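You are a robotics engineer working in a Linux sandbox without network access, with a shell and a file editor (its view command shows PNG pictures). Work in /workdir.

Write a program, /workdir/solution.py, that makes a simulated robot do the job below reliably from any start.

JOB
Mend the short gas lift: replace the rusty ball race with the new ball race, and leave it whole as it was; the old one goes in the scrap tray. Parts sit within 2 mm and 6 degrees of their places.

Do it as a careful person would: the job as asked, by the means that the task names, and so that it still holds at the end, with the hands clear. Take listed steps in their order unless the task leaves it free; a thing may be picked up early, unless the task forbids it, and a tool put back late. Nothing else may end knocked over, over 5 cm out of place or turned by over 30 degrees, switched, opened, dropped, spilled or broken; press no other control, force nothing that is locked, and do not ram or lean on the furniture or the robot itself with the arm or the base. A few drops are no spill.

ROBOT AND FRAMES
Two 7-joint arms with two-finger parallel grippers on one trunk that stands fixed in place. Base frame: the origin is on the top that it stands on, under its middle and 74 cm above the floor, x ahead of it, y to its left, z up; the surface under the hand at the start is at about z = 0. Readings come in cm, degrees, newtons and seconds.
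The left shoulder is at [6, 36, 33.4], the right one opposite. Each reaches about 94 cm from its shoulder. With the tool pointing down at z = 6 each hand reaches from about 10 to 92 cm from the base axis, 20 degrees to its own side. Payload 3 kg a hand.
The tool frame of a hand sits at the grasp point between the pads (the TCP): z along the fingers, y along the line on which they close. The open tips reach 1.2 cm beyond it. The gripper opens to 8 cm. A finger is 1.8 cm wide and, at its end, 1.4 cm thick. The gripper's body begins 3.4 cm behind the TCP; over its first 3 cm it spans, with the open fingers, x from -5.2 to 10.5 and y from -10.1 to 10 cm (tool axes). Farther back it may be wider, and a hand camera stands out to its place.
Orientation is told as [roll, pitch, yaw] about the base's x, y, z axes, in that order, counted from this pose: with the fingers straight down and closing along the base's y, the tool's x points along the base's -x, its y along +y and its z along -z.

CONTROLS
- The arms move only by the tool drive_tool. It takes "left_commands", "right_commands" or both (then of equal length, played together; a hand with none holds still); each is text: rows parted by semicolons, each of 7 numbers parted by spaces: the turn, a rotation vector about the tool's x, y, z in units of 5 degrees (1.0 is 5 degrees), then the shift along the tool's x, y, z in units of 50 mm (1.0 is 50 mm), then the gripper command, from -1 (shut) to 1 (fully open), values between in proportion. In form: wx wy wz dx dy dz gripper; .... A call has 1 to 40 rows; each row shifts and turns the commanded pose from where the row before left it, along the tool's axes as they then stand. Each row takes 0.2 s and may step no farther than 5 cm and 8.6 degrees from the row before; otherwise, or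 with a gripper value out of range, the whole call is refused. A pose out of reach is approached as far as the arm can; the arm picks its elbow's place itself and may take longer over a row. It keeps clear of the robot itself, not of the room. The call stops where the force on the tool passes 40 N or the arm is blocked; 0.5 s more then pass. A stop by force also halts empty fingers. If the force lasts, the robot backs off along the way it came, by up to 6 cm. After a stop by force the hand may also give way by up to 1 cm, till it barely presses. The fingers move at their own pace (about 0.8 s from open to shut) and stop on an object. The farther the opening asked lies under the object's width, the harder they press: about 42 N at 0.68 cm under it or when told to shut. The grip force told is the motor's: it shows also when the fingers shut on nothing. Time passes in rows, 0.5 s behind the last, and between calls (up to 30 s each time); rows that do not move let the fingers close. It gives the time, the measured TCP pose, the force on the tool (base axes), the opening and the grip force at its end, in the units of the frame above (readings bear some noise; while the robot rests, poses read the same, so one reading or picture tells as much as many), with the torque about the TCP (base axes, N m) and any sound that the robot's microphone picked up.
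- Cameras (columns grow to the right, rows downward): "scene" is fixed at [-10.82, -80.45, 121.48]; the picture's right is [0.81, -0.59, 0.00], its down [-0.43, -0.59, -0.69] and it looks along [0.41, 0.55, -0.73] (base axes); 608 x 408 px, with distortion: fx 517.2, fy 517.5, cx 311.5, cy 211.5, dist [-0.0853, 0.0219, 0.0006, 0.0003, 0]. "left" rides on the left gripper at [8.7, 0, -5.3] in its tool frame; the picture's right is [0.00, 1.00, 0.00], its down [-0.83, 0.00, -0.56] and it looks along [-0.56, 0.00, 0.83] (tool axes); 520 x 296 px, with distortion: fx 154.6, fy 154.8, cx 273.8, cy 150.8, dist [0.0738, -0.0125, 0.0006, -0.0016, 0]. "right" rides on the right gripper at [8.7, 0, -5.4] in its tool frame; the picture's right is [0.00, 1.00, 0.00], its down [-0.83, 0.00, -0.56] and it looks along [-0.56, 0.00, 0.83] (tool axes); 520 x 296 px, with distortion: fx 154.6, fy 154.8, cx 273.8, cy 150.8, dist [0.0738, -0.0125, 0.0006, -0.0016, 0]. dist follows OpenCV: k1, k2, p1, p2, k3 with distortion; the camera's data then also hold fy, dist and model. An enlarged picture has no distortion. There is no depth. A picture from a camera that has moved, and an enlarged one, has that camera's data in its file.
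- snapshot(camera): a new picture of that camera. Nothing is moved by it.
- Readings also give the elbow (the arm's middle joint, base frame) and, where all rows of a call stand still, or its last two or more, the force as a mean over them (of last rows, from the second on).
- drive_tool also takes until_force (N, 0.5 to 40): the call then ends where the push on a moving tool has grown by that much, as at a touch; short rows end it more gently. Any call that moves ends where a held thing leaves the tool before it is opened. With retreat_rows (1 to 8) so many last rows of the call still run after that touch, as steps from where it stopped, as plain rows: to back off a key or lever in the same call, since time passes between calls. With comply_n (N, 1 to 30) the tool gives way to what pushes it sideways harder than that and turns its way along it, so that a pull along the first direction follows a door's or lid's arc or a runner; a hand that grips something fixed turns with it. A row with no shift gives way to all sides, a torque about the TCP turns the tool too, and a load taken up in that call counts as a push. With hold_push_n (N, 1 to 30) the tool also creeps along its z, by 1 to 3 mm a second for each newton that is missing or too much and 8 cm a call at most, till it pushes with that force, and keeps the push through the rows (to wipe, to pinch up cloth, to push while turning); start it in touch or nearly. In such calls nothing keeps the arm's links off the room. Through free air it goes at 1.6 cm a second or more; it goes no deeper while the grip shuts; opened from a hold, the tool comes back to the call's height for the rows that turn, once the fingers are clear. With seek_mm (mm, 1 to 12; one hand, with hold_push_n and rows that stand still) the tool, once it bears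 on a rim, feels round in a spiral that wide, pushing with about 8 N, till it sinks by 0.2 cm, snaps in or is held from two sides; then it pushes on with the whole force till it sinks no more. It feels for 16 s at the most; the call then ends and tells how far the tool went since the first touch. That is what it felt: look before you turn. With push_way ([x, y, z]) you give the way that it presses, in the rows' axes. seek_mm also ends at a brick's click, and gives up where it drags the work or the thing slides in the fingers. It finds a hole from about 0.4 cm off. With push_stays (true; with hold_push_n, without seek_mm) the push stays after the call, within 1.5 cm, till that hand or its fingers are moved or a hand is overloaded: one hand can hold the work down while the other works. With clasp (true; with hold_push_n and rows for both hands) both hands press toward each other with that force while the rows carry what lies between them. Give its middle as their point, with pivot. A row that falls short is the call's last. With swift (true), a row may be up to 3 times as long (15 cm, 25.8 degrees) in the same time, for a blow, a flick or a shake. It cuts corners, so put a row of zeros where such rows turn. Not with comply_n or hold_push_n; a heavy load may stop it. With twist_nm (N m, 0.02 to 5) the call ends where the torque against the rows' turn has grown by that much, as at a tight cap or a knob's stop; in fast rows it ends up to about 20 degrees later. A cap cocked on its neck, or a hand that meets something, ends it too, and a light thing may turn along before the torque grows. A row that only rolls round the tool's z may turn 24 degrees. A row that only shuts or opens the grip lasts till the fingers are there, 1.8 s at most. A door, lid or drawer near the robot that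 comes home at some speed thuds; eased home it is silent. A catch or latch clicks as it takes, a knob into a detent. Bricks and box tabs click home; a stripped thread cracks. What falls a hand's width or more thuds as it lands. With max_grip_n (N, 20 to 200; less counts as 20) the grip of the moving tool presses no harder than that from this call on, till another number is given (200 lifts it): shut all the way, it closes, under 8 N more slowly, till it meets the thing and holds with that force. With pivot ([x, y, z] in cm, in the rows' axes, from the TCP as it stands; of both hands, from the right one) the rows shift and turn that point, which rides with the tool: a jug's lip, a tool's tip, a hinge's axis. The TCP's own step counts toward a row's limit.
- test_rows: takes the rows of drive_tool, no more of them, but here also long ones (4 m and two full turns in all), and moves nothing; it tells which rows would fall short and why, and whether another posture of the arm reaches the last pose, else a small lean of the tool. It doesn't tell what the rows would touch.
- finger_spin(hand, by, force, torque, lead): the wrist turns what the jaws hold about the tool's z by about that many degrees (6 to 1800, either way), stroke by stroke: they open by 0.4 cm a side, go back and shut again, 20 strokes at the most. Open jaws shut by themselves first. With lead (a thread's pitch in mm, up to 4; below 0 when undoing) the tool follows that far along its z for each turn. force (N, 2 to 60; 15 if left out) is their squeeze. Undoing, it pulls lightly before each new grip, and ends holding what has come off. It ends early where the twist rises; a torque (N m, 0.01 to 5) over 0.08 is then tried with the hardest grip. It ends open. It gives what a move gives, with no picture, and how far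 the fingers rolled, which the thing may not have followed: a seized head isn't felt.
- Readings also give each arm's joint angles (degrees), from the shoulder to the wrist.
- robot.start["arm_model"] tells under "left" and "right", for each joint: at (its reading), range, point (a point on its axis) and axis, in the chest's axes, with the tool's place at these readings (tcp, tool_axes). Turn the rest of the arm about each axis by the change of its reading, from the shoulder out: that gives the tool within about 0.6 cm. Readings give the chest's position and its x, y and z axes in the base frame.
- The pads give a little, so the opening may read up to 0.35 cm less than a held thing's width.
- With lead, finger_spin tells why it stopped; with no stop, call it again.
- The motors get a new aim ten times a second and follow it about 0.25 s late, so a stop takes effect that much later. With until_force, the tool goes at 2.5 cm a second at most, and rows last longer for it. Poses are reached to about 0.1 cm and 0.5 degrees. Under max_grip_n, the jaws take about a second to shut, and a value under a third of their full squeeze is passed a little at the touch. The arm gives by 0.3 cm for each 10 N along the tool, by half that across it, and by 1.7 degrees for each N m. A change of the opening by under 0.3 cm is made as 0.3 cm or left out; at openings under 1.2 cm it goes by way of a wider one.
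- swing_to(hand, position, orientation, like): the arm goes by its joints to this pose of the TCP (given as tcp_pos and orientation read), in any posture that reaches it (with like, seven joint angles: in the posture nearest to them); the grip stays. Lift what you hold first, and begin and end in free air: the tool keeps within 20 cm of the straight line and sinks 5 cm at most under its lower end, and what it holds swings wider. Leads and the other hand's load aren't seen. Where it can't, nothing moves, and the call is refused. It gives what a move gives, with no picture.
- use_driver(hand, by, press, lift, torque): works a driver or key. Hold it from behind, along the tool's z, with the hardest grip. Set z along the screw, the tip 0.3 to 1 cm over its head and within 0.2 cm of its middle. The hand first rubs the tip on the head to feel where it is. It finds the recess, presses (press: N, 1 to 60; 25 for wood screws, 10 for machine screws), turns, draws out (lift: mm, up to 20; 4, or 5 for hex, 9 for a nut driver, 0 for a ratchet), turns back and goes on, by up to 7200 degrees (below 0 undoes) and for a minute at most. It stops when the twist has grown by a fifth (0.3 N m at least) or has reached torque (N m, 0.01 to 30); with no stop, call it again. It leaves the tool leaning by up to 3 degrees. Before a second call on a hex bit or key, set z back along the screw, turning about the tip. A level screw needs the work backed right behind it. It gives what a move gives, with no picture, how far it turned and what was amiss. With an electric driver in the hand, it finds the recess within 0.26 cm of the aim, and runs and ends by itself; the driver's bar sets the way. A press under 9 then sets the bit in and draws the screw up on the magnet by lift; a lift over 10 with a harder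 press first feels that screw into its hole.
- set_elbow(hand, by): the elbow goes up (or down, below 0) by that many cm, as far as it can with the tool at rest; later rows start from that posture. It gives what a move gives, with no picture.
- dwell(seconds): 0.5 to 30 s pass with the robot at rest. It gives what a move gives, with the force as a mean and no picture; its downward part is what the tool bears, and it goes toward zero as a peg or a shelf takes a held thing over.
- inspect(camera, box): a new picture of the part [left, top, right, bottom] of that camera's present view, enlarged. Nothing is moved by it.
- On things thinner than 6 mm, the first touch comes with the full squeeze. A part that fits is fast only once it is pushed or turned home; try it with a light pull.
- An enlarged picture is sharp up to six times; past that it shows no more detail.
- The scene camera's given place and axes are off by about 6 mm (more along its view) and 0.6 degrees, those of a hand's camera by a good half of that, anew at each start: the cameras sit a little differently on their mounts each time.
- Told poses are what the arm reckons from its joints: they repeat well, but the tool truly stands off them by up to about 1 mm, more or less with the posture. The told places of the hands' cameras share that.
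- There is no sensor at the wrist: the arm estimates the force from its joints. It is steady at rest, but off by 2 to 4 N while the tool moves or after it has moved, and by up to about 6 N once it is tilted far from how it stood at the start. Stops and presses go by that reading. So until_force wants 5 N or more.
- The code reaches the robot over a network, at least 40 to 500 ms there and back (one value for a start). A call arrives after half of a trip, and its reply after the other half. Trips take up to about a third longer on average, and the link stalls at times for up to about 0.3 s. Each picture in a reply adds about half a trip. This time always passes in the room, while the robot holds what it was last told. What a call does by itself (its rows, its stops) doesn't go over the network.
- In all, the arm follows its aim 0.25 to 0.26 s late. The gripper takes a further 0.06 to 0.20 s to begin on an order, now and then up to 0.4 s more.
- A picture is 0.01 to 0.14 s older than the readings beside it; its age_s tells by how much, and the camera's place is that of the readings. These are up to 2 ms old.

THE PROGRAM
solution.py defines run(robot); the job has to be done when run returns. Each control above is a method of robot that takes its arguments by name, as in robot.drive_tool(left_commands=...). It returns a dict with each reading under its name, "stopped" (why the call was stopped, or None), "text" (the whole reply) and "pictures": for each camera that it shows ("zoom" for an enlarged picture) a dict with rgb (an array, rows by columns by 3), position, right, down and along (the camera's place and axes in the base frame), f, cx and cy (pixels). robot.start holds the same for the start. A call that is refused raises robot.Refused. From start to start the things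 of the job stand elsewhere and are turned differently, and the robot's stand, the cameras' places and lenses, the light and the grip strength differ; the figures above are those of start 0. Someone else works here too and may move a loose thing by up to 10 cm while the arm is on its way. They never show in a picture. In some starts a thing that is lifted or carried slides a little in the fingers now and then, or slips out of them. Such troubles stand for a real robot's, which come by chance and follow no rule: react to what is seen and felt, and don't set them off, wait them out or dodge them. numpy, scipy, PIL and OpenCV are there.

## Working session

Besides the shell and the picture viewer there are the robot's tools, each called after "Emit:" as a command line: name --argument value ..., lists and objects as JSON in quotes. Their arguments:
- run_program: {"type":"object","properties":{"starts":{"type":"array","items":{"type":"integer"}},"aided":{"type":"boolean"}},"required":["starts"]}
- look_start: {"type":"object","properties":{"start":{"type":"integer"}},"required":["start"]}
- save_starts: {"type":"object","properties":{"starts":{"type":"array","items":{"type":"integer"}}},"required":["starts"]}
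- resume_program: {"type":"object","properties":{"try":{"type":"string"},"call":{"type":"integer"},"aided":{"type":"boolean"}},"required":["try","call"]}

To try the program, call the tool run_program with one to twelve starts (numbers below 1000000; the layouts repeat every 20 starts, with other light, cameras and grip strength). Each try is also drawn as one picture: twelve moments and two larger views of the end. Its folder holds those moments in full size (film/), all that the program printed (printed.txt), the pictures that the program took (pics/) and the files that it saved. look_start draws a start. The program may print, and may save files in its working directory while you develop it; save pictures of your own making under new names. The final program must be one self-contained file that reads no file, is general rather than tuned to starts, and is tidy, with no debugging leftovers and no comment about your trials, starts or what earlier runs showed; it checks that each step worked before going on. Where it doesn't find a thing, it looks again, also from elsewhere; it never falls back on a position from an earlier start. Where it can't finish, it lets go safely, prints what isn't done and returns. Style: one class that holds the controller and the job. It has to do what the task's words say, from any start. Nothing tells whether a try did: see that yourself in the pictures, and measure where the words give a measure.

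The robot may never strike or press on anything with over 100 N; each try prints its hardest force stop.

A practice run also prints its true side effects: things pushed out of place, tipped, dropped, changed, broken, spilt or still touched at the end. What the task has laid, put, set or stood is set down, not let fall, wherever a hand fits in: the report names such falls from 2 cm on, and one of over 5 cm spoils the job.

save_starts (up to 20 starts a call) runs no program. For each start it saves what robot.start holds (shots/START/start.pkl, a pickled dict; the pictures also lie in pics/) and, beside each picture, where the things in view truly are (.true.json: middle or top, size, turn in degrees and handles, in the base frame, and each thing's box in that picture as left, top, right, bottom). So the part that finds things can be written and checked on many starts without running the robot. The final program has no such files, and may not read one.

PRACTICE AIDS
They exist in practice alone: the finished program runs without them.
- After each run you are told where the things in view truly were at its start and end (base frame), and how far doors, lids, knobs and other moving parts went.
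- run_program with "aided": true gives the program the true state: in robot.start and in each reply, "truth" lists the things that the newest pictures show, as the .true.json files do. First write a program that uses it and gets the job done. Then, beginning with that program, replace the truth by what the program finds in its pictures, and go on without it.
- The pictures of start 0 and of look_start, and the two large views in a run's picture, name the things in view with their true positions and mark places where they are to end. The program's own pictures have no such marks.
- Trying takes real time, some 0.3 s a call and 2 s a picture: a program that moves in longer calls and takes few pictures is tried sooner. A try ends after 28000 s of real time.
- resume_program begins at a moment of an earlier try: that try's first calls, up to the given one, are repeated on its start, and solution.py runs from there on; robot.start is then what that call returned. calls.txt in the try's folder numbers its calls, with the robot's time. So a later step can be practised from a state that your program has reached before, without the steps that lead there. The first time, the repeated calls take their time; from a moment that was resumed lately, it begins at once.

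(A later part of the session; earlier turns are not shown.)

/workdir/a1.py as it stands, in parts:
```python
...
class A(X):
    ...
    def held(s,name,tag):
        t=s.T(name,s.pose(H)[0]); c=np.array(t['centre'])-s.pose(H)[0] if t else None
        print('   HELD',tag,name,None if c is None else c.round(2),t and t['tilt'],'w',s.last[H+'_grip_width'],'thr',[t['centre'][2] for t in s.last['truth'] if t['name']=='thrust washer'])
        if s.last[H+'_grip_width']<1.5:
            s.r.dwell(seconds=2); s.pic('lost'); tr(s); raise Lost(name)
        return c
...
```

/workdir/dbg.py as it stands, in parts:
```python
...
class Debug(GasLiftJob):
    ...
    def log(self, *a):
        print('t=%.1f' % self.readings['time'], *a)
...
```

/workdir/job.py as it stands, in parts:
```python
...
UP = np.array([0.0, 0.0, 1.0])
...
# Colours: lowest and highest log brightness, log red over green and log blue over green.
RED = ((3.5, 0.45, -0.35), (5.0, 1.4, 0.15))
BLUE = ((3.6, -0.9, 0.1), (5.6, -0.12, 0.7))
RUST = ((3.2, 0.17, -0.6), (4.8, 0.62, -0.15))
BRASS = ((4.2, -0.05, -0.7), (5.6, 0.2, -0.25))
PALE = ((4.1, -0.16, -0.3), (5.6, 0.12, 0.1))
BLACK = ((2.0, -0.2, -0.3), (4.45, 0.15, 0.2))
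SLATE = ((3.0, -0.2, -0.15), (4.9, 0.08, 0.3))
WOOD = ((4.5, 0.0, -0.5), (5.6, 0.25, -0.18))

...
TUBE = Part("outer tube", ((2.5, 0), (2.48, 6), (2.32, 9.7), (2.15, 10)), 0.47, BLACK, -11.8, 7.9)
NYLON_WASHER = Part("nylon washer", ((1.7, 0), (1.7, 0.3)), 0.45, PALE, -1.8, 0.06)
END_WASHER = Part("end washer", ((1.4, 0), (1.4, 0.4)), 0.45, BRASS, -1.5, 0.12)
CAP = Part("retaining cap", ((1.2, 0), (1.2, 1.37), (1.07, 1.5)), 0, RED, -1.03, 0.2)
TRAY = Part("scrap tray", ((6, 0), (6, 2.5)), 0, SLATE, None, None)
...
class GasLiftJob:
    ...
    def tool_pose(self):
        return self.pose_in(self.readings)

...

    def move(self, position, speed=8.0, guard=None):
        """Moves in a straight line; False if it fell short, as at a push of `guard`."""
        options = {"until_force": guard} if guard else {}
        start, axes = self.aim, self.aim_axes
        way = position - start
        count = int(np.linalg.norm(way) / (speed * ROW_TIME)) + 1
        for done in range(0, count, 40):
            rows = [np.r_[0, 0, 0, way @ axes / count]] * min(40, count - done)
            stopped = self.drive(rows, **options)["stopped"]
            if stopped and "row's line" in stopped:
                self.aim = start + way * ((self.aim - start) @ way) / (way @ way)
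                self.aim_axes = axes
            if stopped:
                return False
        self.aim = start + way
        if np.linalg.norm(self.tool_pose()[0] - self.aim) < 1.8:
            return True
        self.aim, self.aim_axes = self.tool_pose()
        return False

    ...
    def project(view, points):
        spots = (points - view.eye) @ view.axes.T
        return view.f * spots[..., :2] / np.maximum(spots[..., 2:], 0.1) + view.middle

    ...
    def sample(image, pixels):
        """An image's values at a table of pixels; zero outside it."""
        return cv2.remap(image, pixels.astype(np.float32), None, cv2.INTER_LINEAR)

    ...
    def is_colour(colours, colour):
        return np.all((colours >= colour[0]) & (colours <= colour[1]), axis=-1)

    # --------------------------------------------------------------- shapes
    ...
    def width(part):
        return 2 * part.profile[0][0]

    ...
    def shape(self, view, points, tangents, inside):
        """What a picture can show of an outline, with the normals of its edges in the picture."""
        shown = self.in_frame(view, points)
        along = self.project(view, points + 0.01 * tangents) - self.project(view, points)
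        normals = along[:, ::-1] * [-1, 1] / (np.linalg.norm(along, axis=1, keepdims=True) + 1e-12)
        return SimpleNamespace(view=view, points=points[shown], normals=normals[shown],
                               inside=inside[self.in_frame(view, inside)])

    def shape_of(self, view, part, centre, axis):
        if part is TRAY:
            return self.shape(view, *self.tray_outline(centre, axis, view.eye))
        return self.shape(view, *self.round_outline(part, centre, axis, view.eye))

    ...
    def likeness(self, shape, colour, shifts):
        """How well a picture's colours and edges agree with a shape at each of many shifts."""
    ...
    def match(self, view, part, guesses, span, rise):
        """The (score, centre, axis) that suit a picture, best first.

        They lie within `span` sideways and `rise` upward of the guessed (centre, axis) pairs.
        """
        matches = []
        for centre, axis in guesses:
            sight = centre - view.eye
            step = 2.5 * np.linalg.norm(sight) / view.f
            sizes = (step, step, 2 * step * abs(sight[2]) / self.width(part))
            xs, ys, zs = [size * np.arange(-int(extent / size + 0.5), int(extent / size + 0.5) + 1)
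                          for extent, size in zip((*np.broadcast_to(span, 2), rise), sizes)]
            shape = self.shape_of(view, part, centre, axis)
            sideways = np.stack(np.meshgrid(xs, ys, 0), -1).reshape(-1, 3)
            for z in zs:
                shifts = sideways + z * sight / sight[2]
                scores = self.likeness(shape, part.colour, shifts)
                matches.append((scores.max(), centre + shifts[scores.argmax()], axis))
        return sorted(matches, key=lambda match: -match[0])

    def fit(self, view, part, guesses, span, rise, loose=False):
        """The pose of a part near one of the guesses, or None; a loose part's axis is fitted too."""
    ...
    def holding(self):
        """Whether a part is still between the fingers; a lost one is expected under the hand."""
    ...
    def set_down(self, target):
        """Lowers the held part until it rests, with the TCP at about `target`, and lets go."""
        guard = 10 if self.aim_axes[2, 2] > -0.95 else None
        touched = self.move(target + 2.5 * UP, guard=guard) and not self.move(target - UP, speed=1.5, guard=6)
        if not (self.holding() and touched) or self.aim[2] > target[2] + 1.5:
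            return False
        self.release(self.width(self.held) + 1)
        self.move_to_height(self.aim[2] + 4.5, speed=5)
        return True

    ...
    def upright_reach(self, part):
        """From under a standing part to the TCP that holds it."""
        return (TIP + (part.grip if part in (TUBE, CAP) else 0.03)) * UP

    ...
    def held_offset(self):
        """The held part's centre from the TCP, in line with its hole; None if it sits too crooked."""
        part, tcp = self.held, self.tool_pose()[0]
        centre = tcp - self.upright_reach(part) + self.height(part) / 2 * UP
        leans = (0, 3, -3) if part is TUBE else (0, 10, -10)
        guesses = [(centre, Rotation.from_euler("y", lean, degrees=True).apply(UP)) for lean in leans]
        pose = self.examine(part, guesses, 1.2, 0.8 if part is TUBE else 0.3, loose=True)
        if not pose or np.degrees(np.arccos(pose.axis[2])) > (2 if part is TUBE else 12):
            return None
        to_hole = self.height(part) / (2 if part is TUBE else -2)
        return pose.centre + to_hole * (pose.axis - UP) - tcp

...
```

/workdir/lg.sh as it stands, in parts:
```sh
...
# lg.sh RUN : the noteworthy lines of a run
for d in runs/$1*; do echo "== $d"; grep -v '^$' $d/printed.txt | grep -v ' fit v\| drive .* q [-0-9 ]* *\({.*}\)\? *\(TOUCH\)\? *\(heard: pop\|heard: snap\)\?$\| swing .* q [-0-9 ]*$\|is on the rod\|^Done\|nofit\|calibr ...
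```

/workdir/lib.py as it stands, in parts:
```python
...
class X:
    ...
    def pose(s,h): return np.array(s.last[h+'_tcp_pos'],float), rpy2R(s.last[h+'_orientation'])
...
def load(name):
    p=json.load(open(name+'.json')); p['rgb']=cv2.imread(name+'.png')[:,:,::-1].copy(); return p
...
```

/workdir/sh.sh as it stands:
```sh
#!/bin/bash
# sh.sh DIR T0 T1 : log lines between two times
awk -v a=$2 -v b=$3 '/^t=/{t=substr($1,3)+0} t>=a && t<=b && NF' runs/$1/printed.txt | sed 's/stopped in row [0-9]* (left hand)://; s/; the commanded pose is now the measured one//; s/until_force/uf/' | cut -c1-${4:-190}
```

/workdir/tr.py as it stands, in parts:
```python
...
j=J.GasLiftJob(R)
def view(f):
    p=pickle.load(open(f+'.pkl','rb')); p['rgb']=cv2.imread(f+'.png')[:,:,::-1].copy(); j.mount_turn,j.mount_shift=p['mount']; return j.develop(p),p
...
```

```bash
cd /workdir && ls runs/033_start107 | head -8; cat mont.py; python mont.py v/a.png 4 0.6 runs/033_start107/v015.png runs/033_start107/v018.png runs/033_start107/v063.png runs/033_start107/v064.png runs/033_start104/v018.png runs/033_start104/v069.png runs/033_start104/v068.png runs/033_start116/v068.png; ./sh.sh 033_start104 268 290 | grep -v drive
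```

```text
calls.txt
film
film.png
fits.pkl
map013.png
map017.png
map021.png
map025.png
import sys,cv2,numpy as np
def mont(out,files,cols=3,scale=1.0,label=True):
    ims=[cv2.imread(f) if isinstance(f,str) else f for f in files]
    if scale!=1: ims=[cv2.resize(i,None,fx=scale,fy=scale,interpolation=cv2.INTER_CUBIC if scale>1 else cv2.INTER_AREA) for i in ims]
    H=max(i.shape[0] for i in ims);W=max(i.shape[1] for i in ims)
    rows=-(-len(ims)//cols); M=np.zeros((rows*H,cols*W,3),np.uint8)
    for k,i in enumerate(ims):
        y,x=k//cols*H,k%cols*W; M[y:y+i.shape[0],x:x+i.shape[1]]=i
        if label and isinstance(files[k],str): cv2.putText(M,files[k].split('/')[-1][:-4],(x+3,y+14),0,0.5,(0,255,255),1)
    cv2.imwrite(out,M)
if __name__=='__main__':
    mont(sys.argv[1],sys.argv[4:],int(sys.argv[2]),float(sys.argv[3]))
t=269.7 #219 swing [27.98, 12.0, 26.55] [0.1, -0.1, 0.0] F [0.0, 0.3, -1.1] w 6.19 q 48 -36 -1 163 -1 53 48  
t=269.7   scan v068 nylon washer 0.55 [22.6  1.5  1. ] [0. 0. 1.] 0.3s
t=269.7   fit v069 nylon washer [22.69  1.04 -0.11]  merit 1.10 met 0.54 ERR [60.09  5.04 73.69] tilt 0
t=273.2 #224 swing [22.65, 1.04, 26.48] [0.3, -0.2, 0.0] F [0.0, 1.4, -0.1] w 4.59 q 62 -23 2 153 1 50 64  
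t=280.3   nofit v071 nylon washer score 0.07 met -1.00
t=285.5 #229 swing [32.09, -21.91, 26.48] [0.0, 0.2, -0.1] F [-0.5, 1.2, -0.6] w 4.59 q 65 19 1 104 0 58 66  
t=285.5   fit v072 outer tube [ 32.08 -22.01  15.44]  merit 1.39 met 0.76 ERR [ 0.08 -0.01 -0.06] tilt 0
t=288.2 #231 swing [22.7, 1.06, 26.47] [-0.2, 0.1, -0.1] F [-1.0, 1.8, 0.3] w 4.59 q 62 -23 2 153 2 50 63  
t=288.2   nofit v073 nylon washer score 0.51 met 0.16
t=289.3 #233 swing [20.64, 1.05, 26.52] [-0.1, 0.1, -0.1] F [-1.1, 1.1, 0.1] w 4.59 q 65 -25 2 155 1 50 66  
t=289.3   scan v074 nylon washer 0.5 [22.5  1.5  1. ] [0. 0. 1.] 0.4s
t=289.3   nofit v075 nylon washer score 0.53 met 0.35
```

View /workdir/v/a.png

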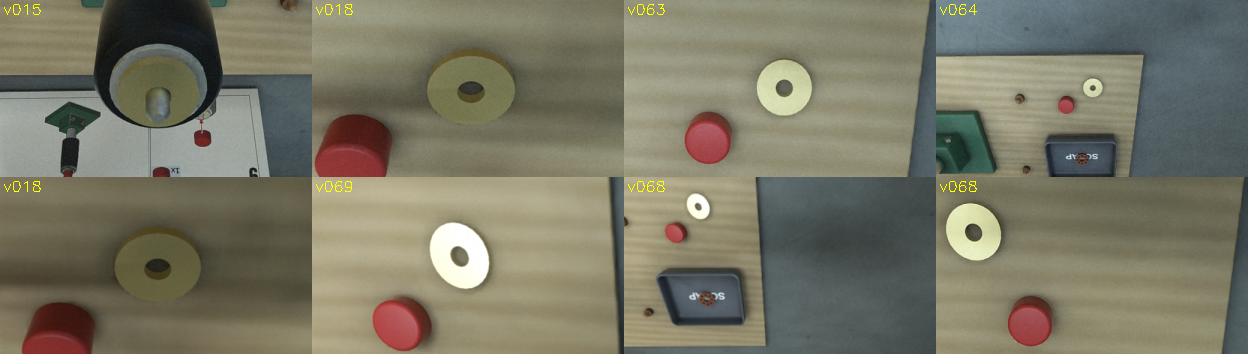

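```bash
cd /workdir && cat tr.py; cat t9.py; ls runs | tr '\n' ' '
```

```text
"""Fits the tray's dimensions to stored pictures."""
import glob,pickle,numpy as np,cv2,job as J,sys
from scipy.spatial.transform import Rotation
class R: start=pickle.load(open('shots/8/start.pkl','rb'))
j=J.GasLiftJob(R)
def view(f):
    p=pickle.load(open(f+'.pkl','rb')); p['rgb']=cv2.imread(f+'.png')[:,:,::-1].copy(); j.mount_turn,j.mount_shift=p['mount']; return j.develop(p),p
def draw(v,p,pts,scale=1.5):
    im=cv2.resize(p['rgb'][:,:,::-1].copy(),None,fx=scale,fy=scale,interpolation=cv2.INTER_CUBIC)
    for u in j.project(v,pts): cv2.circle(im,tuple(np.round((u+0.5)*scale-0.5).astype(int).tolist()),1,(0,255,0),-1)
    return im
if __name__=='__main__':
    ims=[]
    for f in ['029_start8/v034','029_start8/v036','029_start2/v033','029_start2/v035']:
        v,p=view('runs/'+f); t=[t for t in p['truth'] if t['name']=='scrap tray'][0]; print({k:t[k] for k in t if k!='box'})
        c=np.array(t['centre'])+[.08,0,-.05]; a=np.radians(-8 if 'start8' in f else 90); ax=np.array([np.cos(a),np.sin(a),0]); ay=np.cross(J.UP,ax)
        E=[]
        for z in (0.9,3.4):
            for s in (1,-1):
                E+= [[np.r_[c[:2],z]+s*6*ax+k*3.5*ay for k in (1,-1)],[np.r_[c[:2],z]+s*4.5*ay+k*5*ax for k in (1,-1)]]
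        ims.append(draw(v,p,j.straight_edges(E,0.4)[0]))
    cv2.imwrite('v/m1.png',np.vstack([np.hstack(ims[:2]),np.hstack(ims[2:])]))
"""Refits things in stored pictures, from the true place plus noise."""
import re,sys,glob,numpy as np,job as J
from tr import j,view,draw
P={p.name:p for p in J.WORN+[J.NEW_RACE,J.TRAY]}
want=sys.argv[1]; rng=np.random.default_rng(0)
for d in sorted(sum([glob.glob('runs/'+g) for g in sys.argv[2:]],[])):
    for l in open(d+'/printed.txt'):
        m=re.search(r'fit (v\d+) '+want,l)
        if not m: continue
        v,p=view(d+'/'+m[1]); part=P[want]
        name=want.replace('upper ','').replace('lower ','')
        c=sorted([t for t in p['truth'] if t['name']==name],key=lambda t:np.linalg.norm(np.array(t['centre'])-p['tcp']))
        if not c: continue
        t=c[0]; a=np.radians(t['yaw']+3); ax=np.array([np.cos(a),np.sin(a),0]) if part is J.TRAY else J.UP
        on=t['centre'][2]>10
        sc,ce,_=j.match(v,part,[(t['centre']+rng.normal(0,.05,3),ax)],0.3 if on else 1.5,0.3 if on else 1)[0]
        r=j.fit(v,part,[(t['centre']+rng.normal(0,.05,3),ax)],0.3 if on else 1.5,0.3 if on else 1,part in (J.TRAY,))
        print(d[5:],m[1],np.round(p['tcp']),'score %.2f'%sc,*(('met %.2f merit %.2f'%(r.met,r.merit),(r.centre-t['centre']).round(2),r.axis.round(2)) if r else ['NOFIT']))
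002_start7 003_start7 004_start0 005_start0 006_start0 007_start0 008_start0 009_start0 009_start1 010_start0 010_start1 010_start14 011_start0 012_start10 012_start11 012_start12 012_start13 012_start2 012_start3 012_start4 012_start5 012_start6 012_start7 012_start8 012_start9 013_start6 014_start13 015_start12 016_start13 017_start13 018_start6 019_start13 020_start6 021_start13 022_start10 023_start11 024_start8 025_start1 026_start0 027_start2 028_start2 029_start14 029_start2 029_start8 030_start8 031_start1 031_start12 031_start19 031_start6 031_start8 031_start9 032_start15 032_start19 032_start5 032_start8 033_start100 033_start101 033_start103 033_start104 033_start107 033_start110 033_start111 033_start113 033_start114 033_start116 033_start117 033_start118 
```

```bash
cd /workdir && cat > t12.py <<'EOF'
"""Colour statistics of parts at the places where they truly are."""
import glob,pickle,sys,numpy as np,cv2,job as J,collections
from tr import j
P={p.name:p for p in J.WORN+[J.NEW_RACE,J.TRAY]}
D=collections.defaultdict(list)
for d in sorted(sum([glob.glob('runs/'+g+'*') for g in sys.argv[1:]],[])):
    try: f=open(d+'/fits.pkl','rb')
    except OSError: continue
    R=[]
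    while 1:
        try: R.append(pickle.load(f))
        except EOFError: break
    for n,name,guesses,span,rise,loose,c in R:
        part=P[name]; p=pickle.load(open(d+'/v%03d.pkl'%n,'rb'))
        if not p['truth']: continue
        tn=name.replace('upper ','').replace('lower ','')
        T=[t for t in p['truth'] if t['name']==tn and np.linalg.norm(t['centre']-guesses[0][0])<span+1]
        onrod=guesses[0][0][2]>12 and span<0.5
        if not T or (onrod and c is None) or T[0]['tilt']>5 or (onrod and part is J.TUBE): continue
        t=min(T,key=lambda t:np.linalg.norm(t['centre']-guesses[0][0]))
        rgb=cv2.imread(d+'/v%03d.png'%n)[:,:,::-1].astype(np.float32)
        r,g,b=cv2.split(np.log(cv2.GaussianBlur(rgb,(0,0),1.2)+8)); col=np.dstack([(r+g+b)/3,r-g,b-g])
        axes=p['mount'][0]@[p['right'],p['down'],p['along']]
        v=J.SimpleNamespace(eye=p['position']-p['mount'][1]@axes,axes=axes,f=p['f'],middle=np.array([p['cx'],p['cy']]),size=np.array(r.shape[::-1]))
        a=np.radians(t['yaw']); ax=np.array([np.cos(a),np.sin(a),0]) if part is J.TRAY else J.UP
        s=j.shape_of(v,part,np.array(t['centre']) if c is None else c,ax)
        if len(s.inside)<4: continue
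        C=j.sample(col,j.project(v,s.inside)[None])[0]
        D[name].append((j.is_colour(C,part.colour).mean(),d[5:],n,np.median(C,0).round(2)))
for k,v in D.items():
    v.sort(key=lambda x:x[0]); M=np.array([x[3] for x in v])
    print(k,len(v),'medians from',M.min(0),'to',M.max(0))
    for x in v[:4]: print('    %.2f'%x[0],*x[1:])
EOF
python t12.py 031 032 033
```

```text
retaining cap 113 medians from [ 3.65  0.81 -0.23] to [4.7  1.08 0.01]
    0.72 032_start19 72 [ 3.87  0.87 -0.14]
    0.81 032_start5 79 [ 3.98  0.96 -0.21]
    0.81 033_start101 73 [ 3.97  0.95 -0.21]
    0.86 032_start5 14 [ 4.    0.98 -0.21]
new ball race 96 medians from [ 3.72 -0.79  0.19] to [ 4.98 -0.28  0.51]
    0.72 033_start101 45 [ 4.33 -0.54  0.29]
    0.72 033_start113 44 [ 4.33 -0.46  0.3 ]
    0.72 033_start116 43 [ 3.72 -0.46  0.38]
    0.75 032_start15 45 [ 4.19 -0.59  0.41]
scrap tray 77 medians from [ 3.91 -0.14 -0.09] to [4.65 0.03 0.12]
    1.00 032_start15 10 [ 4.5  -0.11  0.11]
    1.00 032_start15 34 [ 4.41 -0.12  0.11]
    1.00 032_start15 36 [ 4.35 -0.13  0.1 ]
    1.00 032_start15 38 [ 4.38 -0.13  0.1 ]
outer tube 103 medians from [ 3.21 -0.12 -0.23] to [3.97 0.11 0.04]
    0.53 033_start113 11 [ 3.67  0.11 -0.22]
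    0.54 032_start5 11 [ 3.57  0.04 -0.23]
    0.59 033_start101 11 [ 3.7   0.02 -0.23]
    0.66 033_start114 11 [ 3.78  0.06 -0.19]
nylon washer 139 medians from [ 3.91 -0.1  -0.26] to [5.38 0.98 0.02]
    0.08 033_start113 11 [ 4.08  0.98 -0.26]
    0.17 032_start8 11 [ 4.11  0.95 -0.21]
    0.17 033_start100 11 [ 4.23  0.94 -0.21]
    0.17 033_start101 11 [ 4.12  0.89 -0.24]
end washer 130 medians from [ 3.84 -0.02 -0.53] to [ 5.46  1.06 -0.06]
    0.00 032_start19 11 [ 4.05  0.93 -0.15]
    0.00 032_start5 11 [ 3.98  1.   -0.25]
    0.00 032_start8 11 [ 4.08  1.02 -0.19]
    0.00 033_start100 11 [ 4.21  1.03 -0.15]
upper thrust washer 130 medians from [ 4.23 -0.1  -0.22] to [5.55 0.08 0.03]
    0.94 033_start113 24 [ 4.7   0.07 -0.18]
    0.94 033_start113 27 [ 4.61  0.07 -0.2 ]
    0.97 032_start19 24 [ 4.46 -0.06 -0.12]
    0.97 032_start5 24 [ 4.65  0.01 -0.19]
rusty ball race 61 medians from [ 3.59  0.33 -0.43] to [ 4.21  0.5  -0.22]
    0.81 033_start104 31 [ 3.75  0.36 -0.29]
    0.81 033_start107 31 [ 3.9   0.33 -0.26]
    0.83 032_start15 29 [ 3.76  0.36 -0.27]
    0.83 032_start15 32 [ 3.83  0.36 -0.28]
lower thrust washer 34 medians from [ 4.31 -0.09 -0.21] to [ 4.78  0.07 -0.04]
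    0.94 033_start101 33 [ 4.54 -0.01 -0.2 ]
    0.94 033_start101 39 [ 4.56 -0.02 -0.2 ]
    0.94 033_start113 32 [ 4.6   0.07 -0.2 ]
    0.94 033_start113 38 [ 4.54  0.07 -0.2 ]
```

```bash
cd /workdir && python - <<'EOF'
s=open('job.py').read()
def rep(a,b):
    global s
    assert s.count(a)==1,(s.count(a),a)
    s=s.replace(a,b)
rep('''RED = ((3.5, 0.45, -0.35), (5.0, 1.4, 0.15))
BLUE = ((3.6, -0.9, 0.1), (5.6, -0.12, 0.7))
RUST = ((3.2, 0.17, -0.6), (4.8, 0.62, -0.15))
BRASS = ((4.2, -0.05, -0.7), (5.6, 0.2, -0.25))
PALE = ((4.1, -0.16, -0.3), (5.6, 0.12, 0.1))
BLACK = ((2.0, -0.2, -0.3), (4.45, 0.15, 0.2))
SLATE = ((3.0, -0.2, -0.15), (4.9, 0.08, 0.3))
''','''RED = ((3.2, 0.45, -0.4), (5.3, 1.5, 0.15))
BLUE = ((3.3, -1.0, 0.08), (5.6, -0.1, 0.8))
RUST = ((3.0, 0.17, -0.65), (5.0, 0.66, -0.12))
BRASS = ((3.9, -0.08, -0.75), (5.6, 0.22, -0.25))
GLARE = ((5.1, -0.15, -0.35), (5.6, 0.12, 0.1))
PALE = ((3.9, -0.17, -0.3), (5.6, 0.14, 0.12))
BLACK = ((2.0, -0.2, -0.3), (4.45, 0.17, 0.2))
SLATE = ((3.0, -0.22, -0.17), (5.1, 0.1, 0.3))
''')
rep('0.45, BRASS, -1.5','0.45, BRASS + GLARE, -1.5')
rep('''        return np.all((colours >= colour[0]) & (colours <= colour[1]), axis=-1)
''','''        return np.any([np.all((colours >= low) & (colours <= high), axis=-1)
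                       for low, high in zip(colour[::2], colour[1::2])], axis=0)
''')
rep('''        matches = []
        for centre, axis in guesses:
''','''        matches = []
        others = [pose.centre for other, pose in self.places.items() if other not in (part, self.held, TRAY)]
        for centre, axis in guesses:
''')
rep('''                scores = self.likeness(shape, part.colour, shifts)
''','''                scores = self.likeness(shape, part.colour, shifts)
                for taken in others if part is not TRAY else ():
                    scores[np.linalg.norm(centre + shifts - taken, axis=1) < 1.6] = 0
''')
rep('''        leans = (0, 3, -3) if part is TUBE else (0, 10, -10)
        guesses = [(centre, Rotation.from_euler("y", lean, degrees=True).apply(UP)) for lean in leans]
''','''        sags, leans = ((0, 1, 2), (0, 3, -3)) if part is TUBE else ((0,), (0, 10, -10))
        guesses = [(centre - sag * UP, Rotation.from_euler("y", lean, degrees=True).apply(UP))
                   for sag, lean in product(sags, leans)]
''')
rep('''        touched = self.move(target + 2.5 * UP, guard=guard) and not self.move(target - UP, speed=1.5, guard=6)
        if not (self.holding() and touched) or self.aim[2] > target[2] + 1.5:
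            return False
''','''        sag = 2.5 if self.held is TUBE else 1.5  # how far it may have slid down in the fingers
        touched = self.move(target + (sag + 0.5) * UP, guard=guard) and not self.move(target - UP, speed=1, guard=6)
        if not (self.holding() and touched) or self.aim[2] > target[2] + sag:
            return False
''')
open('job.py','w').write(s)
EOF
cat > t13.py <<'EOF'
"""Refits the held tube."""
import re,sys,glob,numpy as np,job as J,time
from itertools import product
from tr import j,view,draw
from scipy.spatial.transform import Rotation
for d in sorted(sum([glob.glob('runs/'+g+'*') for g in sys.argv[1:]],[])):
    for l in open(d+'/printed.txt'):
        m=re.search(r'fit (v\d+) outer tube \[[^\]]* (2[6-9]|3\d)\.\d* *\]',l)
        if not m: continue
        v,p=view(d+'/'+m[1]); t=[t for t in p['truth'] if t['name']=='outer tube'][0]
        centre=np.array(p['tcp'])-j.upright_reach(J.TUBE)+5*J.UP
        g=[(centre-s*J.UP,Rotation.from_euler('y',l,degrees=True).apply(J.UP)) for s,l in product((0,1,2),(0,3,-3))]
        t0=time.time(); r=j.fit(v,J.TUBE,g,1.2,0.8,True)
        print(d[5:],m[1],*(('merit %.2f'%r.merit,(r.centre-t['centre']).round(2),r.axis.round(3),t['tilt']) if r else ['NOFIT']),'%.1fs'%(time.time()-t0))
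EOF
python t13.py 032 033; python mont.py v/a.png 2 1 runs/033_start103/v055.png runs/033_start110/v056.png
```

```text
032_start15 v056 merit 1.54 [0.05 0.03 0.  ] [-0.007 -0.002  1.   ] 0 0.4s
032_start19 v055 merit 1.55 [-0.01 -0.04 -0.01] [-0.006  0.005  1.   ] 0 0.5s
032_start5 v062 merit 1.43 [ 0.06  0.03 -0.03] [-0.01   0.003  1.   ] 0 0.6s
032_start8 v055 merit 1.41 [-0.    0.04 -0.06] [-0.002  0.001  1.   ] 0 0.5s
033_start100 v062 merit 1.41 [-0.01  0.04  0.1 ] [-0.003  0.001  1.   ] 0 0.5s
033_start101 v056 merit 1.53 [ 0.01 -0.02 -0.05] [-0.001  0.002  1.   ] 0 0.4s
033_start103 v055 merit 1.61 [ 0.09 -0.   -0.11] [-0.018  0.012  1.   ] 1 0.4s
033_start103 v056 merit 1.61 [ 0.03 -0.06 -0.08] [-0.032  0.002  0.999] 2 0.4s
033_start103 v057 merit 1.62 [ 0.06 -0.06 -0.12] [-0.015  0.001  1.   ] 1 0.5s
033_start104 v055 merit 1.42 [ 0.05  0.02 -0.01] [-0.007  0.002  1.   ] 0 0.4s
033_start107 v055 merit 1.46 [-0.03  0.01  0.08] [-0.005  0.002  1.   ] 0 0.4s
033_start110 v055 merit 1.55 [-0.05 -0.01 -0.05] [0.001 0.001 1.   ] 0 0.4s
033_start111 v055 merit 1.55 [ 0.    0.03 -0.05] [-0.008  0.002  1.   ] 0 0.4s
033_start113 v055 merit 1.48 [-0.01 -0.   -0.05] [-0.003  0.002  1.   ] 0 0.4s
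033_start114 v055 merit 1.51 [ 0.04 -0.05 -0.04] [-0.003  0.001  1.   ] 0 0.5s
033_start116 v055 merit 1.37 [ 0.05 -0.   -0.  ] [-0.001  0.001  1.   ] 0 0.4s
033_start117 v055 merit 1.55 [0.06 0.04 0.01] [-0.009 -0.003  1.   ] 0 0.4s
033_start118 v055 merit 1.48 [ 0.1   0.02 -0.05] [-0.004  0.001  1.   ] 0 0.4s
```

View /workdir/v/a.png

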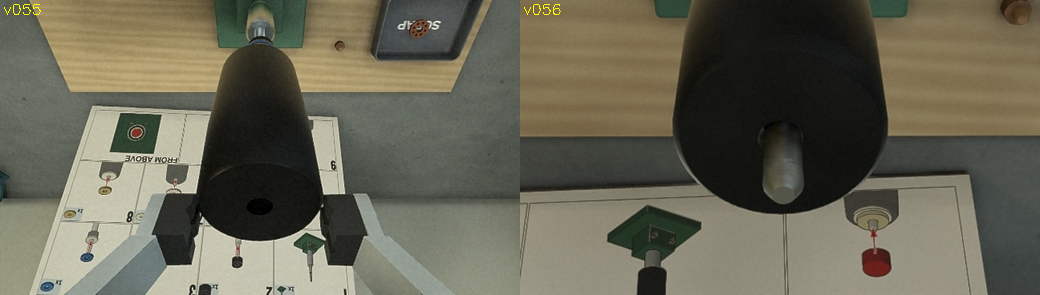

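```bash
cd /workdir && grep -H -B1 'left the tool' runs/0{12,29,31,32,33}*/printed.txt | grep -v '^--' | sed 's/runs.//; s/.printed.txt//; s/F \[[^]]*\]//; s/q [-0-9 ]*//; s/; the commanded.*one//' | cut -c1-170
```

```text
012_start12-   HELD up outer tube [-0.02  0.   -4.06] 0 w 4.81 thr [19.2, 20.0]
012_start12:t=86.0 swing [50.  31.  36.1] [49.97, 31.11, 36.16] [-0.1, -0.2, -0.1]  w 0.0 31.7 stopped (left hand): the held thing left the tool heard: thud
012_start6-   HELD lifted outer tube [ 0.02 -0.01 -4.  ] 1 w 4.8 thr [19.3]
012_start6:t=190.0 move [59.  31.  11.1] [59.01, 30.98, 11.06] [0.1, 0.0, -0.2]  w 0.85 0.1 stopped in row 4 (left hand): the held thing left the tool
031_start12-t=236.6 #188 drive [41.56, 16.5, 10.98] [0.0, -0.1, -0.1]  w 4.81 
031_start12:t=237.8 #189 drive [41.56, 16.46, 21.04] [0.2, -0.2, -0.2]  w 0.38 stopped in row 4 (left hand): the held thing left the tool
031_start6-t=31.1   fit v012 end washer [ 32.01 -21.98  21.01]  score 0.53 met 0.90 col 0.94 ERR [ 0.01 -0.08  0.01] tilt 0
031_start6:t=35.0 #26 swing [25.5, -1.94, 26.66] [-0.1, 0.0, 0.0]  w 0.0 stopped (left hand): the held thing left the tool heard: thud
032_start15-t=128.9 #95 drive [32.06, -16.88, 23.34] [0.1, -0.1, 0.1]  w 2.36 
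032_start15:t=130.0 #96 drive [32.04, -16.85, 26.56] [0.1, -0.1, 0.1]  w 0.0 stopped in row 3 (left hand): the held thing left the tool
032_start19-t=49.1 #43 swing [32.0, 0.54, 26.59] [0.0, 0.0, 0.1]  w 2.68 
032_start19:t=50.7 #44 drive [31.94, 0.51, 18.03] [0.1, 0.1, 0.0]  w 0.0 stopped in row 6 (left hand): the held thing left the tool heard: thud
033_start103-t=55.6 #45 swing [22.51, 2.01, 26.5] [0.0, 0.0, 0.0]  w 2.66 
033_start103:t=57.5 #46 drive [22.51, 2.01, 15.28] [0.1, 0.1, 0.0]  w 0.0 stopped in row 8 (left hand): the held thing left the tool heard: thud
033_start104-t=75.1   fit v020 outer tube [ 32.08 -21.94  15.43]  merit 1.41 met 0.78 ERR [ 0.08  0.06 -0.07] tilt 0
033_start104:t=76.9 #64 swing [30.98, -15.48, 27.15] [-0.5, -0.3, 0.1]  w 0.0 stopped (left hand): the held thing left the tool heard: thud
```

```bash
cd /workdir && cat > stress.py <<'EOF'


# ---- forced drops, to practise recovery (never part of the final program) ----
RATE = {'outer tube': 0.03}; OTHER_RATE = 0.025; MAX_DROPS = 4
class Stress(Debug):
    drops = 0
    def call(self, control, **k):
        if not hasattr(self, 'rng'): self.rng = np.random.default_rng(int(self.robot.start['pictures']['scene']['rgb'].sum()))
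        if self.held and self.drops < MAX_DROPS and self.readings['left_grip_width'] > 1 and self.opening == 0 and not set(k) & {'until_force', 'hold_push_n', 'pivot'}:
            rows = None
            if control == 'drive_tool':
                rows = [np.array(r.split(), float) for r in k['left_commands'].split(';')]
                if not np.abs(rows)[:, :6].any(): rows = None
            elif control == 'swing_to' and np.allclose(k['orientation'], self.readings['left_orientation'], atol=2):
                way = np.array(k['position']) - self.aim; n = int(np.linalg.norm(way) / 3) + 1
                rows = [np.r_[0, 0, 0, way @ self.aim_axes / n / 5, -1]] * n
            if rows and self.rng.random() < RATE.get(self.held.name, OTHER_RATE) * (0.2 * len(rows) + 0.5):
                at = int(self.rng.integers(len(rows))); rows = [r.copy() for r in rows[:at + 2]]
                for r in rows[at:]: r[6] = min((self.width(self.held) + 1) / 4 - 1, 1)
                self.drops += 1
                super().call('drive_tool', left_commands=';'.join(' '.join('%.5f' % v for v in r) for r in rows))
                self.log('FORCED DROP', self.held.name, self.readings['left_tcp_pos'])
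                if np.linalg.norm(self.tool_pose()[0] - self.rod_tip) < 2 or self.tool_pose()[0][2] < 11.5 * (self.held is TUBE) or (self.held is TUBE and self.tool_pose()[0][2] < 23):
                    super().call('drive_tool', left_commands='0 0 0 0 0 -0.5 %.3f' % rows[-1][6])
                r = super().call('drive_tool', left_commands='0 0 0 0 0 0 -1')
                r['stopped'] = 'the held thing left the tool'
                return r
        return super().call(control, **k)
def run(robot):
    try:
        Stress(robot).run()
    except Exception:
        import traceback; print(traceback.format_exc())
    print('\n' * 2600)
EOF
cat job.py dbg.py stress.py > solution.py; python -c "import solution"
```

```text
(no output)
```

Emit:
run_program --starts '[200,205,208,214,219,201,207,215]' --aided true

```text
start 200: the program ran to its end; ended at 485 s after 309 calls; force stops 0; side effects: none; picture: runs/034_start200/film.png
truly, at the start (base frame, cm): new ball race middle [24.0, -9.0, 2.0], turned -90.0 degrees; outer tube middle [32.0, -22.0, 15.5], turned -90.0 degrees; nylon washer middle [32.0, -22.0, 20.6], turned -90.0 degrees; end washer middle [32.0, -22.0, 21.0], turned -90.0 degrees; retaining cap middle [32.0, -22.0, 22.0], turned -90.0 degrees; lift scrap top [35.0, 0.0, 1.3], turned -90.0 degrees; gas lift leaflet middle [60.6, -16.2, 13.3], turned -87.0 degrees
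truly, at the end (base frame, cm): outer tube middle [32.0, -22.0, 15.5], turned -90.0 degrees; nylon washer middle [32.1, -22.0, 20.6], turned -90.0 degrees; end washer middle [32.0, -22.0, 21.0], turned -90.0 degrees; retaining cap middle [32.0, -22.0, 22.0], turned -90.0 degrees; rusty ball race middle [34.4, 1.3, 1.6], turned -92.0 degrees; lift scrap top [35.0, 0.0, 1.3], turned -90.0 degrees; scrap tray middle [35.0, 0.0, 2.2], turned -90.0 degrees

start 205: the program ran to its end; ended at 193 s after 124 calls; force stops 0; side effects: none; picture: runs/034_start205/film.png
truly, at the start (base frame, cm): new ball race middle [24.0, -4.0, 2.0], turned -90.0 degrees; outer tube middle [32.0, -17.0, 15.5], turned -90.0 degrees; nylon washer middle [32.0, -17.0, 20.6], turned -90.0 degrees; end washer middle [32.0, -17.0, 21.0], turned -90.0 degrees; retaining cap middle [32.0, -17.0, 22.0], turned -90.0 degrees; lift scrap top [35.0, 5.0, 1.3], turned -90.0 degrees
truly, at the end (base frame, cm): new ball race middle [24.0, -4.0, 2.0], turned -90.0 degrees; thrust washer middle [32.0, -17.0, 20.0], turned -88.0 degrees; outer tube middle [34.2, 26.8, 2.5], turned -131.0 degrees; nylon washer middle [26.4, 10.5, 1.1], turned -89.0 degrees; end washer middle [22.4, 7.0, 1.1], turned -90.0 degrees; retaining cap middle [24.9, 3.0, 1.7], turned -90.0 degrees; lift scrap top [35.0, 5.0, 1.3], turned -90.0 degrees; scrap tray middle [35.0, 5.0, 2.2], turned -90.0 degrees

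start 208: the program ran to its end; ended at 389 s after 228 calls; force stops 0; side effects: none; picture: runs/034_start208/film.png
truly, at the start (base frame, cm): new ball race middle [24.0, -9.0, 2.0], turned -90.0 degrees; outer tube middle [32.0, -22.0, 15.5], turned -90.0 degrees; nylon washer middle [32.0, -22.0, 20.6], turned -90.0 degrees; end washer middle [32.0, -22.0, 21.0], turned -90.0 degrees; retaining cap middle [32.0, -22.0, 22.0], turned -90.0 degrees; lift scrap top [26.8, 0.0, 1.3], turned -8.0 degrees; gas lift leaflet middle [58.3, -15.5, 13.3], turned -89.0 degrees; clamped gas spring middle [32.0, -22.0, 11.6], turned -90.0 degrees
truly, at the end (base frame, cm): rubber bumper middle [32.0, -21.9, 18.5], turned -90.0 degrees; thrust washer middle [32.0, -21.9, 19.2], turned -90.0 degrees; new ball race middle [24.0, -9.0, 2.0], turned -90.0 degrees; thrust washer middle [32.0, -22.0, 20.0], turned -90.0 degrees; outer tube middle [52.7, 52.8, 2.5], turned 94.0 degrees; nylon washer middle [39.0, -3.0, 1.1], turned -90.0 degrees; end washer middle [36.5, 1.5, 1.1], turned -101.0 degrees; retaining cap middle [34.5, -5.5, 1.7], turned -90.0 degrees; rusty ball race middle [32.0, -21.9, 19.6], turned -90.0 degrees; lift scrap top [26.8, 0.0, 1.3], turned -8.0 degrees; gas lift leaflet middle [62.4, -16.4, 13.3], turned -93.0 degrees; clamped gas spring middle [32.0, -22.0, 11.6], turned -90.0 degrees

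start 214: the program ran to its end; ended at 339 s after 189 calls; force stops 0; side effects: none; picture: runs/034_start214/film.png
truly, at the start (base frame, cm): new ball race middle [24.0, 1.0, 2.0], turned -90.0 degrees; outer tube middle [32.0, -12.0, 15.5], turned -90.0 degrees; nylon washer middle [32.0, -12.0, 20.6], turned -90.0 degrees; end washer middle [32.0, -12.0, 21.0], turned -90.0 degrees; retaining cap middle [32.0, -12.0, 22.0], turned -90.0 degrees; lift scrap top [32.9, 4.1, 1.3], turned -98.0 degrees; gas lift leaflet middle [60.1, -16.7, 13.3], turned -92.0 degrees
truly, at the end (base frame, cm): rubber bumper middle [32.0, -12.0, 18.5], turned -90.0 degrees; thrust washer middle [32.0, -12.0, 19.2], turned -90.0 degrees; new ball race middle [24.0, 1.0, 2.0], turned -90.0 degrees; thrust washer middle [32.0, -12.0, 20.0], turned -90.0 degrees; outer tube middle [24.4, 10.9, 4.5], turned -117.0 degrees; nylon washer middle [22.1, -4.5, 1.1], turned -91.0 degrees; end washer middle [31.4, 16.6, 1.1], turned -90.0 degrees; retaining cap middle [26.1, 6.2, 1.7], turned -86.0 degrees; rusty ball race middle [32.0, -12.0, 19.6], turned -90.0 degrees; lift scrap top [32.8, 4.2, 1.3], turned -98.0 degrees; scrap tray middle [32.8, 4.2, 2.2], turned -98.0 degrees; gas lift leaflet middle [60.1, -16.7, 13.3], turned -92.0 degrees; clamped gas spring middle [32.0, -12.0, 11.6], turned -90.0 degrees

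start 219: the program ran to its end; ended at 400 s after 309 calls; force stops 0; side effects: none; picture: runs/034_start219/film.png
truly, at the start (base frame, cm): new ball race middle [24.0, -9.0, 2.0], turned -90.0 degrees; outer tube middle [32.0, -22.0, 15.5], turned -90.0 degrees; nylon washer middle [32.0, -22.0, 20.6], turned -90.0 degrees; end washer middle [32.0, -22.0, 21.0], turned -90.0 degrees; retaining cap middle [32.0, -22.0, 22.0], turned -90.0 degrees; lift scrap top [22.2, 0.7, 1.3], turned 111.0 degrees
truly, at the end (base frame, cm): outer tube middle [32.1, -22.0, 15.5], turned -90.0 degrees; nylon washer middle [32.0, -22.0, 20.6], turned -84.0 degrees; end washer middle [32.0, -22.0, 21.0], turned -90.0 degrees; retaining cap middle [32.0, -22.0, 22.0], turned -90.0 degrees; rusty ball race middle [22.6, 0.7, 1.6], turned -90.0 degrees; lift scrap top [22.2, 0.7, 1.3], turned 111.0 degrees; scrap tray middle [22.2, 0.7, 2.2], turned 111.0 degrees

start 201: the program ran to its end; ended at 447 s after 304 calls; force stops 0; side effects: none; picture: runs/034_start201/film.png
truly, at the start (base frame, cm): new ball race middle [24.0, -9.0, 2.0], turned -90.0 degrees; outer tube middle [32.0, -22.0, 15.5], turned -90.0 degrees; nylon washer middle [32.0, -22.0, 20.6], turned -90.0 degrees; end washer middle [32.0, -22.0, 21.0], turned -90.0 degrees; retaining cap middle [32.0, -22.0, 22.0], turned -90.0 degrees; lift scrap top [35.0, 0.0, 1.3], turned -90.0 degrees; gas lift leaflet middle [59.5, -26.7, 13.3], turned -86.0 degrees
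truly, at the end (base frame, cm): outer tube middle [32.1, -22.0, 15.5], turned -88.0 degrees; nylon washer middle [32.1, -22.0, 20.6], turned -91.0 degrees; end washer middle [32.0, -22.0, 21.0], turned -90.0 degrees; retaining cap middle [32.0, -22.0, 22.0], turned -106.0 degrees; rusty ball race middle [35.5, 0.0, 1.6], turned -69.0 degrees; lift scrap top [35.0, 0.0, 1.3], turned -90.0 degrees; scrap tray middle [35.0, 0.0, 2.2], turned -90.0 degrees; gas lift leaflet middle [59.5, -26.7, 13.3], turned -86.0 degrees

start 207: the program ran to its end; ended at 539 s after 307 calls; force stops 0; side effects: none; picture: runs/034_start207/film.png
truly, at the start (base frame, cm): new ball race middle [24.0, -4.0, 2.0], turned -90.0 degrees; outer tube middle [32.0, -17.0, 15.5], turned -90.0 degrees; nylon washer middle [32.0, -17.0, 20.6], turned -90.0 degrees; end washer middle [32.0, -17.0, 21.0], turned -90.0 degrees; retaining cap middle [32.0, -17.0, 22.0], turned -90.0 degrees; lift scrap top [35.0, 5.0, 1.3], turned -90.0 degrees; gas lift leaflet middle [57.9, -27.4, 13.3], turned -89.0 degrees
truly, at the end (base frame, cm): new ball race middle [32.0, -17.0, 19.6], turned -90.0 degrees; outer tube middle [32.1, -17.0, 15.5], turned -90.0 degrees; nylon washer middle [32.0, -17.0, 20.6], turned -92.0 degrees; end washer middle [32.0, -17.0, 21.0], turned -90.0 degrees; retaining cap middle [32.0, -17.0, 22.0], turned -93.0 degrees; rusty ball race middle [34.9, 5.1, 1.6], turned -90.0 degrees; lift scrap top [35.0, 5.0, 1.3], turned -90.0 degrees; scrap tray middle [35.0, 5.0, 2.2], turned -90.0 degrees; gas lift leaflet middle [57.9, -27.4, 13.3], turned -89.0 degrees

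start 215: the program ran to its end; ended at 216 s after 159 calls; force stops 0; side effects: none; picture: runs/034_start215/film.png
truly, at the start (base frame, cm): new ball race middle [24.0, -4.0, 2.0], turned -90.0 degrees; outer tube middle [32.0, -17.0, 15.5], turned -90.0 degrees; nylon washer middle [32.0, -17.0, 20.6], turned -90.0 degrees; end washer middle [32.0, -17.0, 21.0], turned -90.0 degrees; retaining cap middle [32.0, -17.0, 22.0], turned -90.0 degrees; lift scrap top [24.9, 5.7, 1.3], turned 81.0 degrees; gas lift leaflet middle [58.8, -20.0, 13.3], turned -92.0 degrees; clamped gas spring middle [32.0, -17.0, 11.6], turned -90.0 degrees
truly, at the end (base frame, cm): rubber bumper middle [32.0, -17.0, 18.5], turned -90.0 degrees; thrust washer middle [32.0, -17.0, 19.2], turned -90.0 degrees; new ball race middle [24.0, -4.0, 2.0], turned -90.0 degrees; thrust washer middle [32.0, -17.0, 20.0], turned -89.0 degrees; outer tube middle [60.6, 53.3, 2.5], turned -113.0 degrees; nylon washer middle [34.6, 8.5, 1.1], turned -80.0 degrees; end washer middle [34.1, 3.0, 1.1], turned -90.0 degrees; retaining cap middle [30.5, -1.5, 1.7], turned -90.0 degrees; rusty ball race middle [32.0, -17.0, 19.6], turned -90.0 degrees; lift scrap top [24.9, 5.7, 1.3], turned 81.0 degrees; clamped gas spring middle [32.0, -17.0, 11.6], turned -90.0 degrees; gas lift kit board middle [32.0, -17.0, 1.3], turned -90.0 degrees; gas lift leaflet middle [58.8, -20.0, 13.3], turned -92.0 degrees; scrap tray middle [24.9, 5.7, 2.2], turned 81.0 degrees
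```

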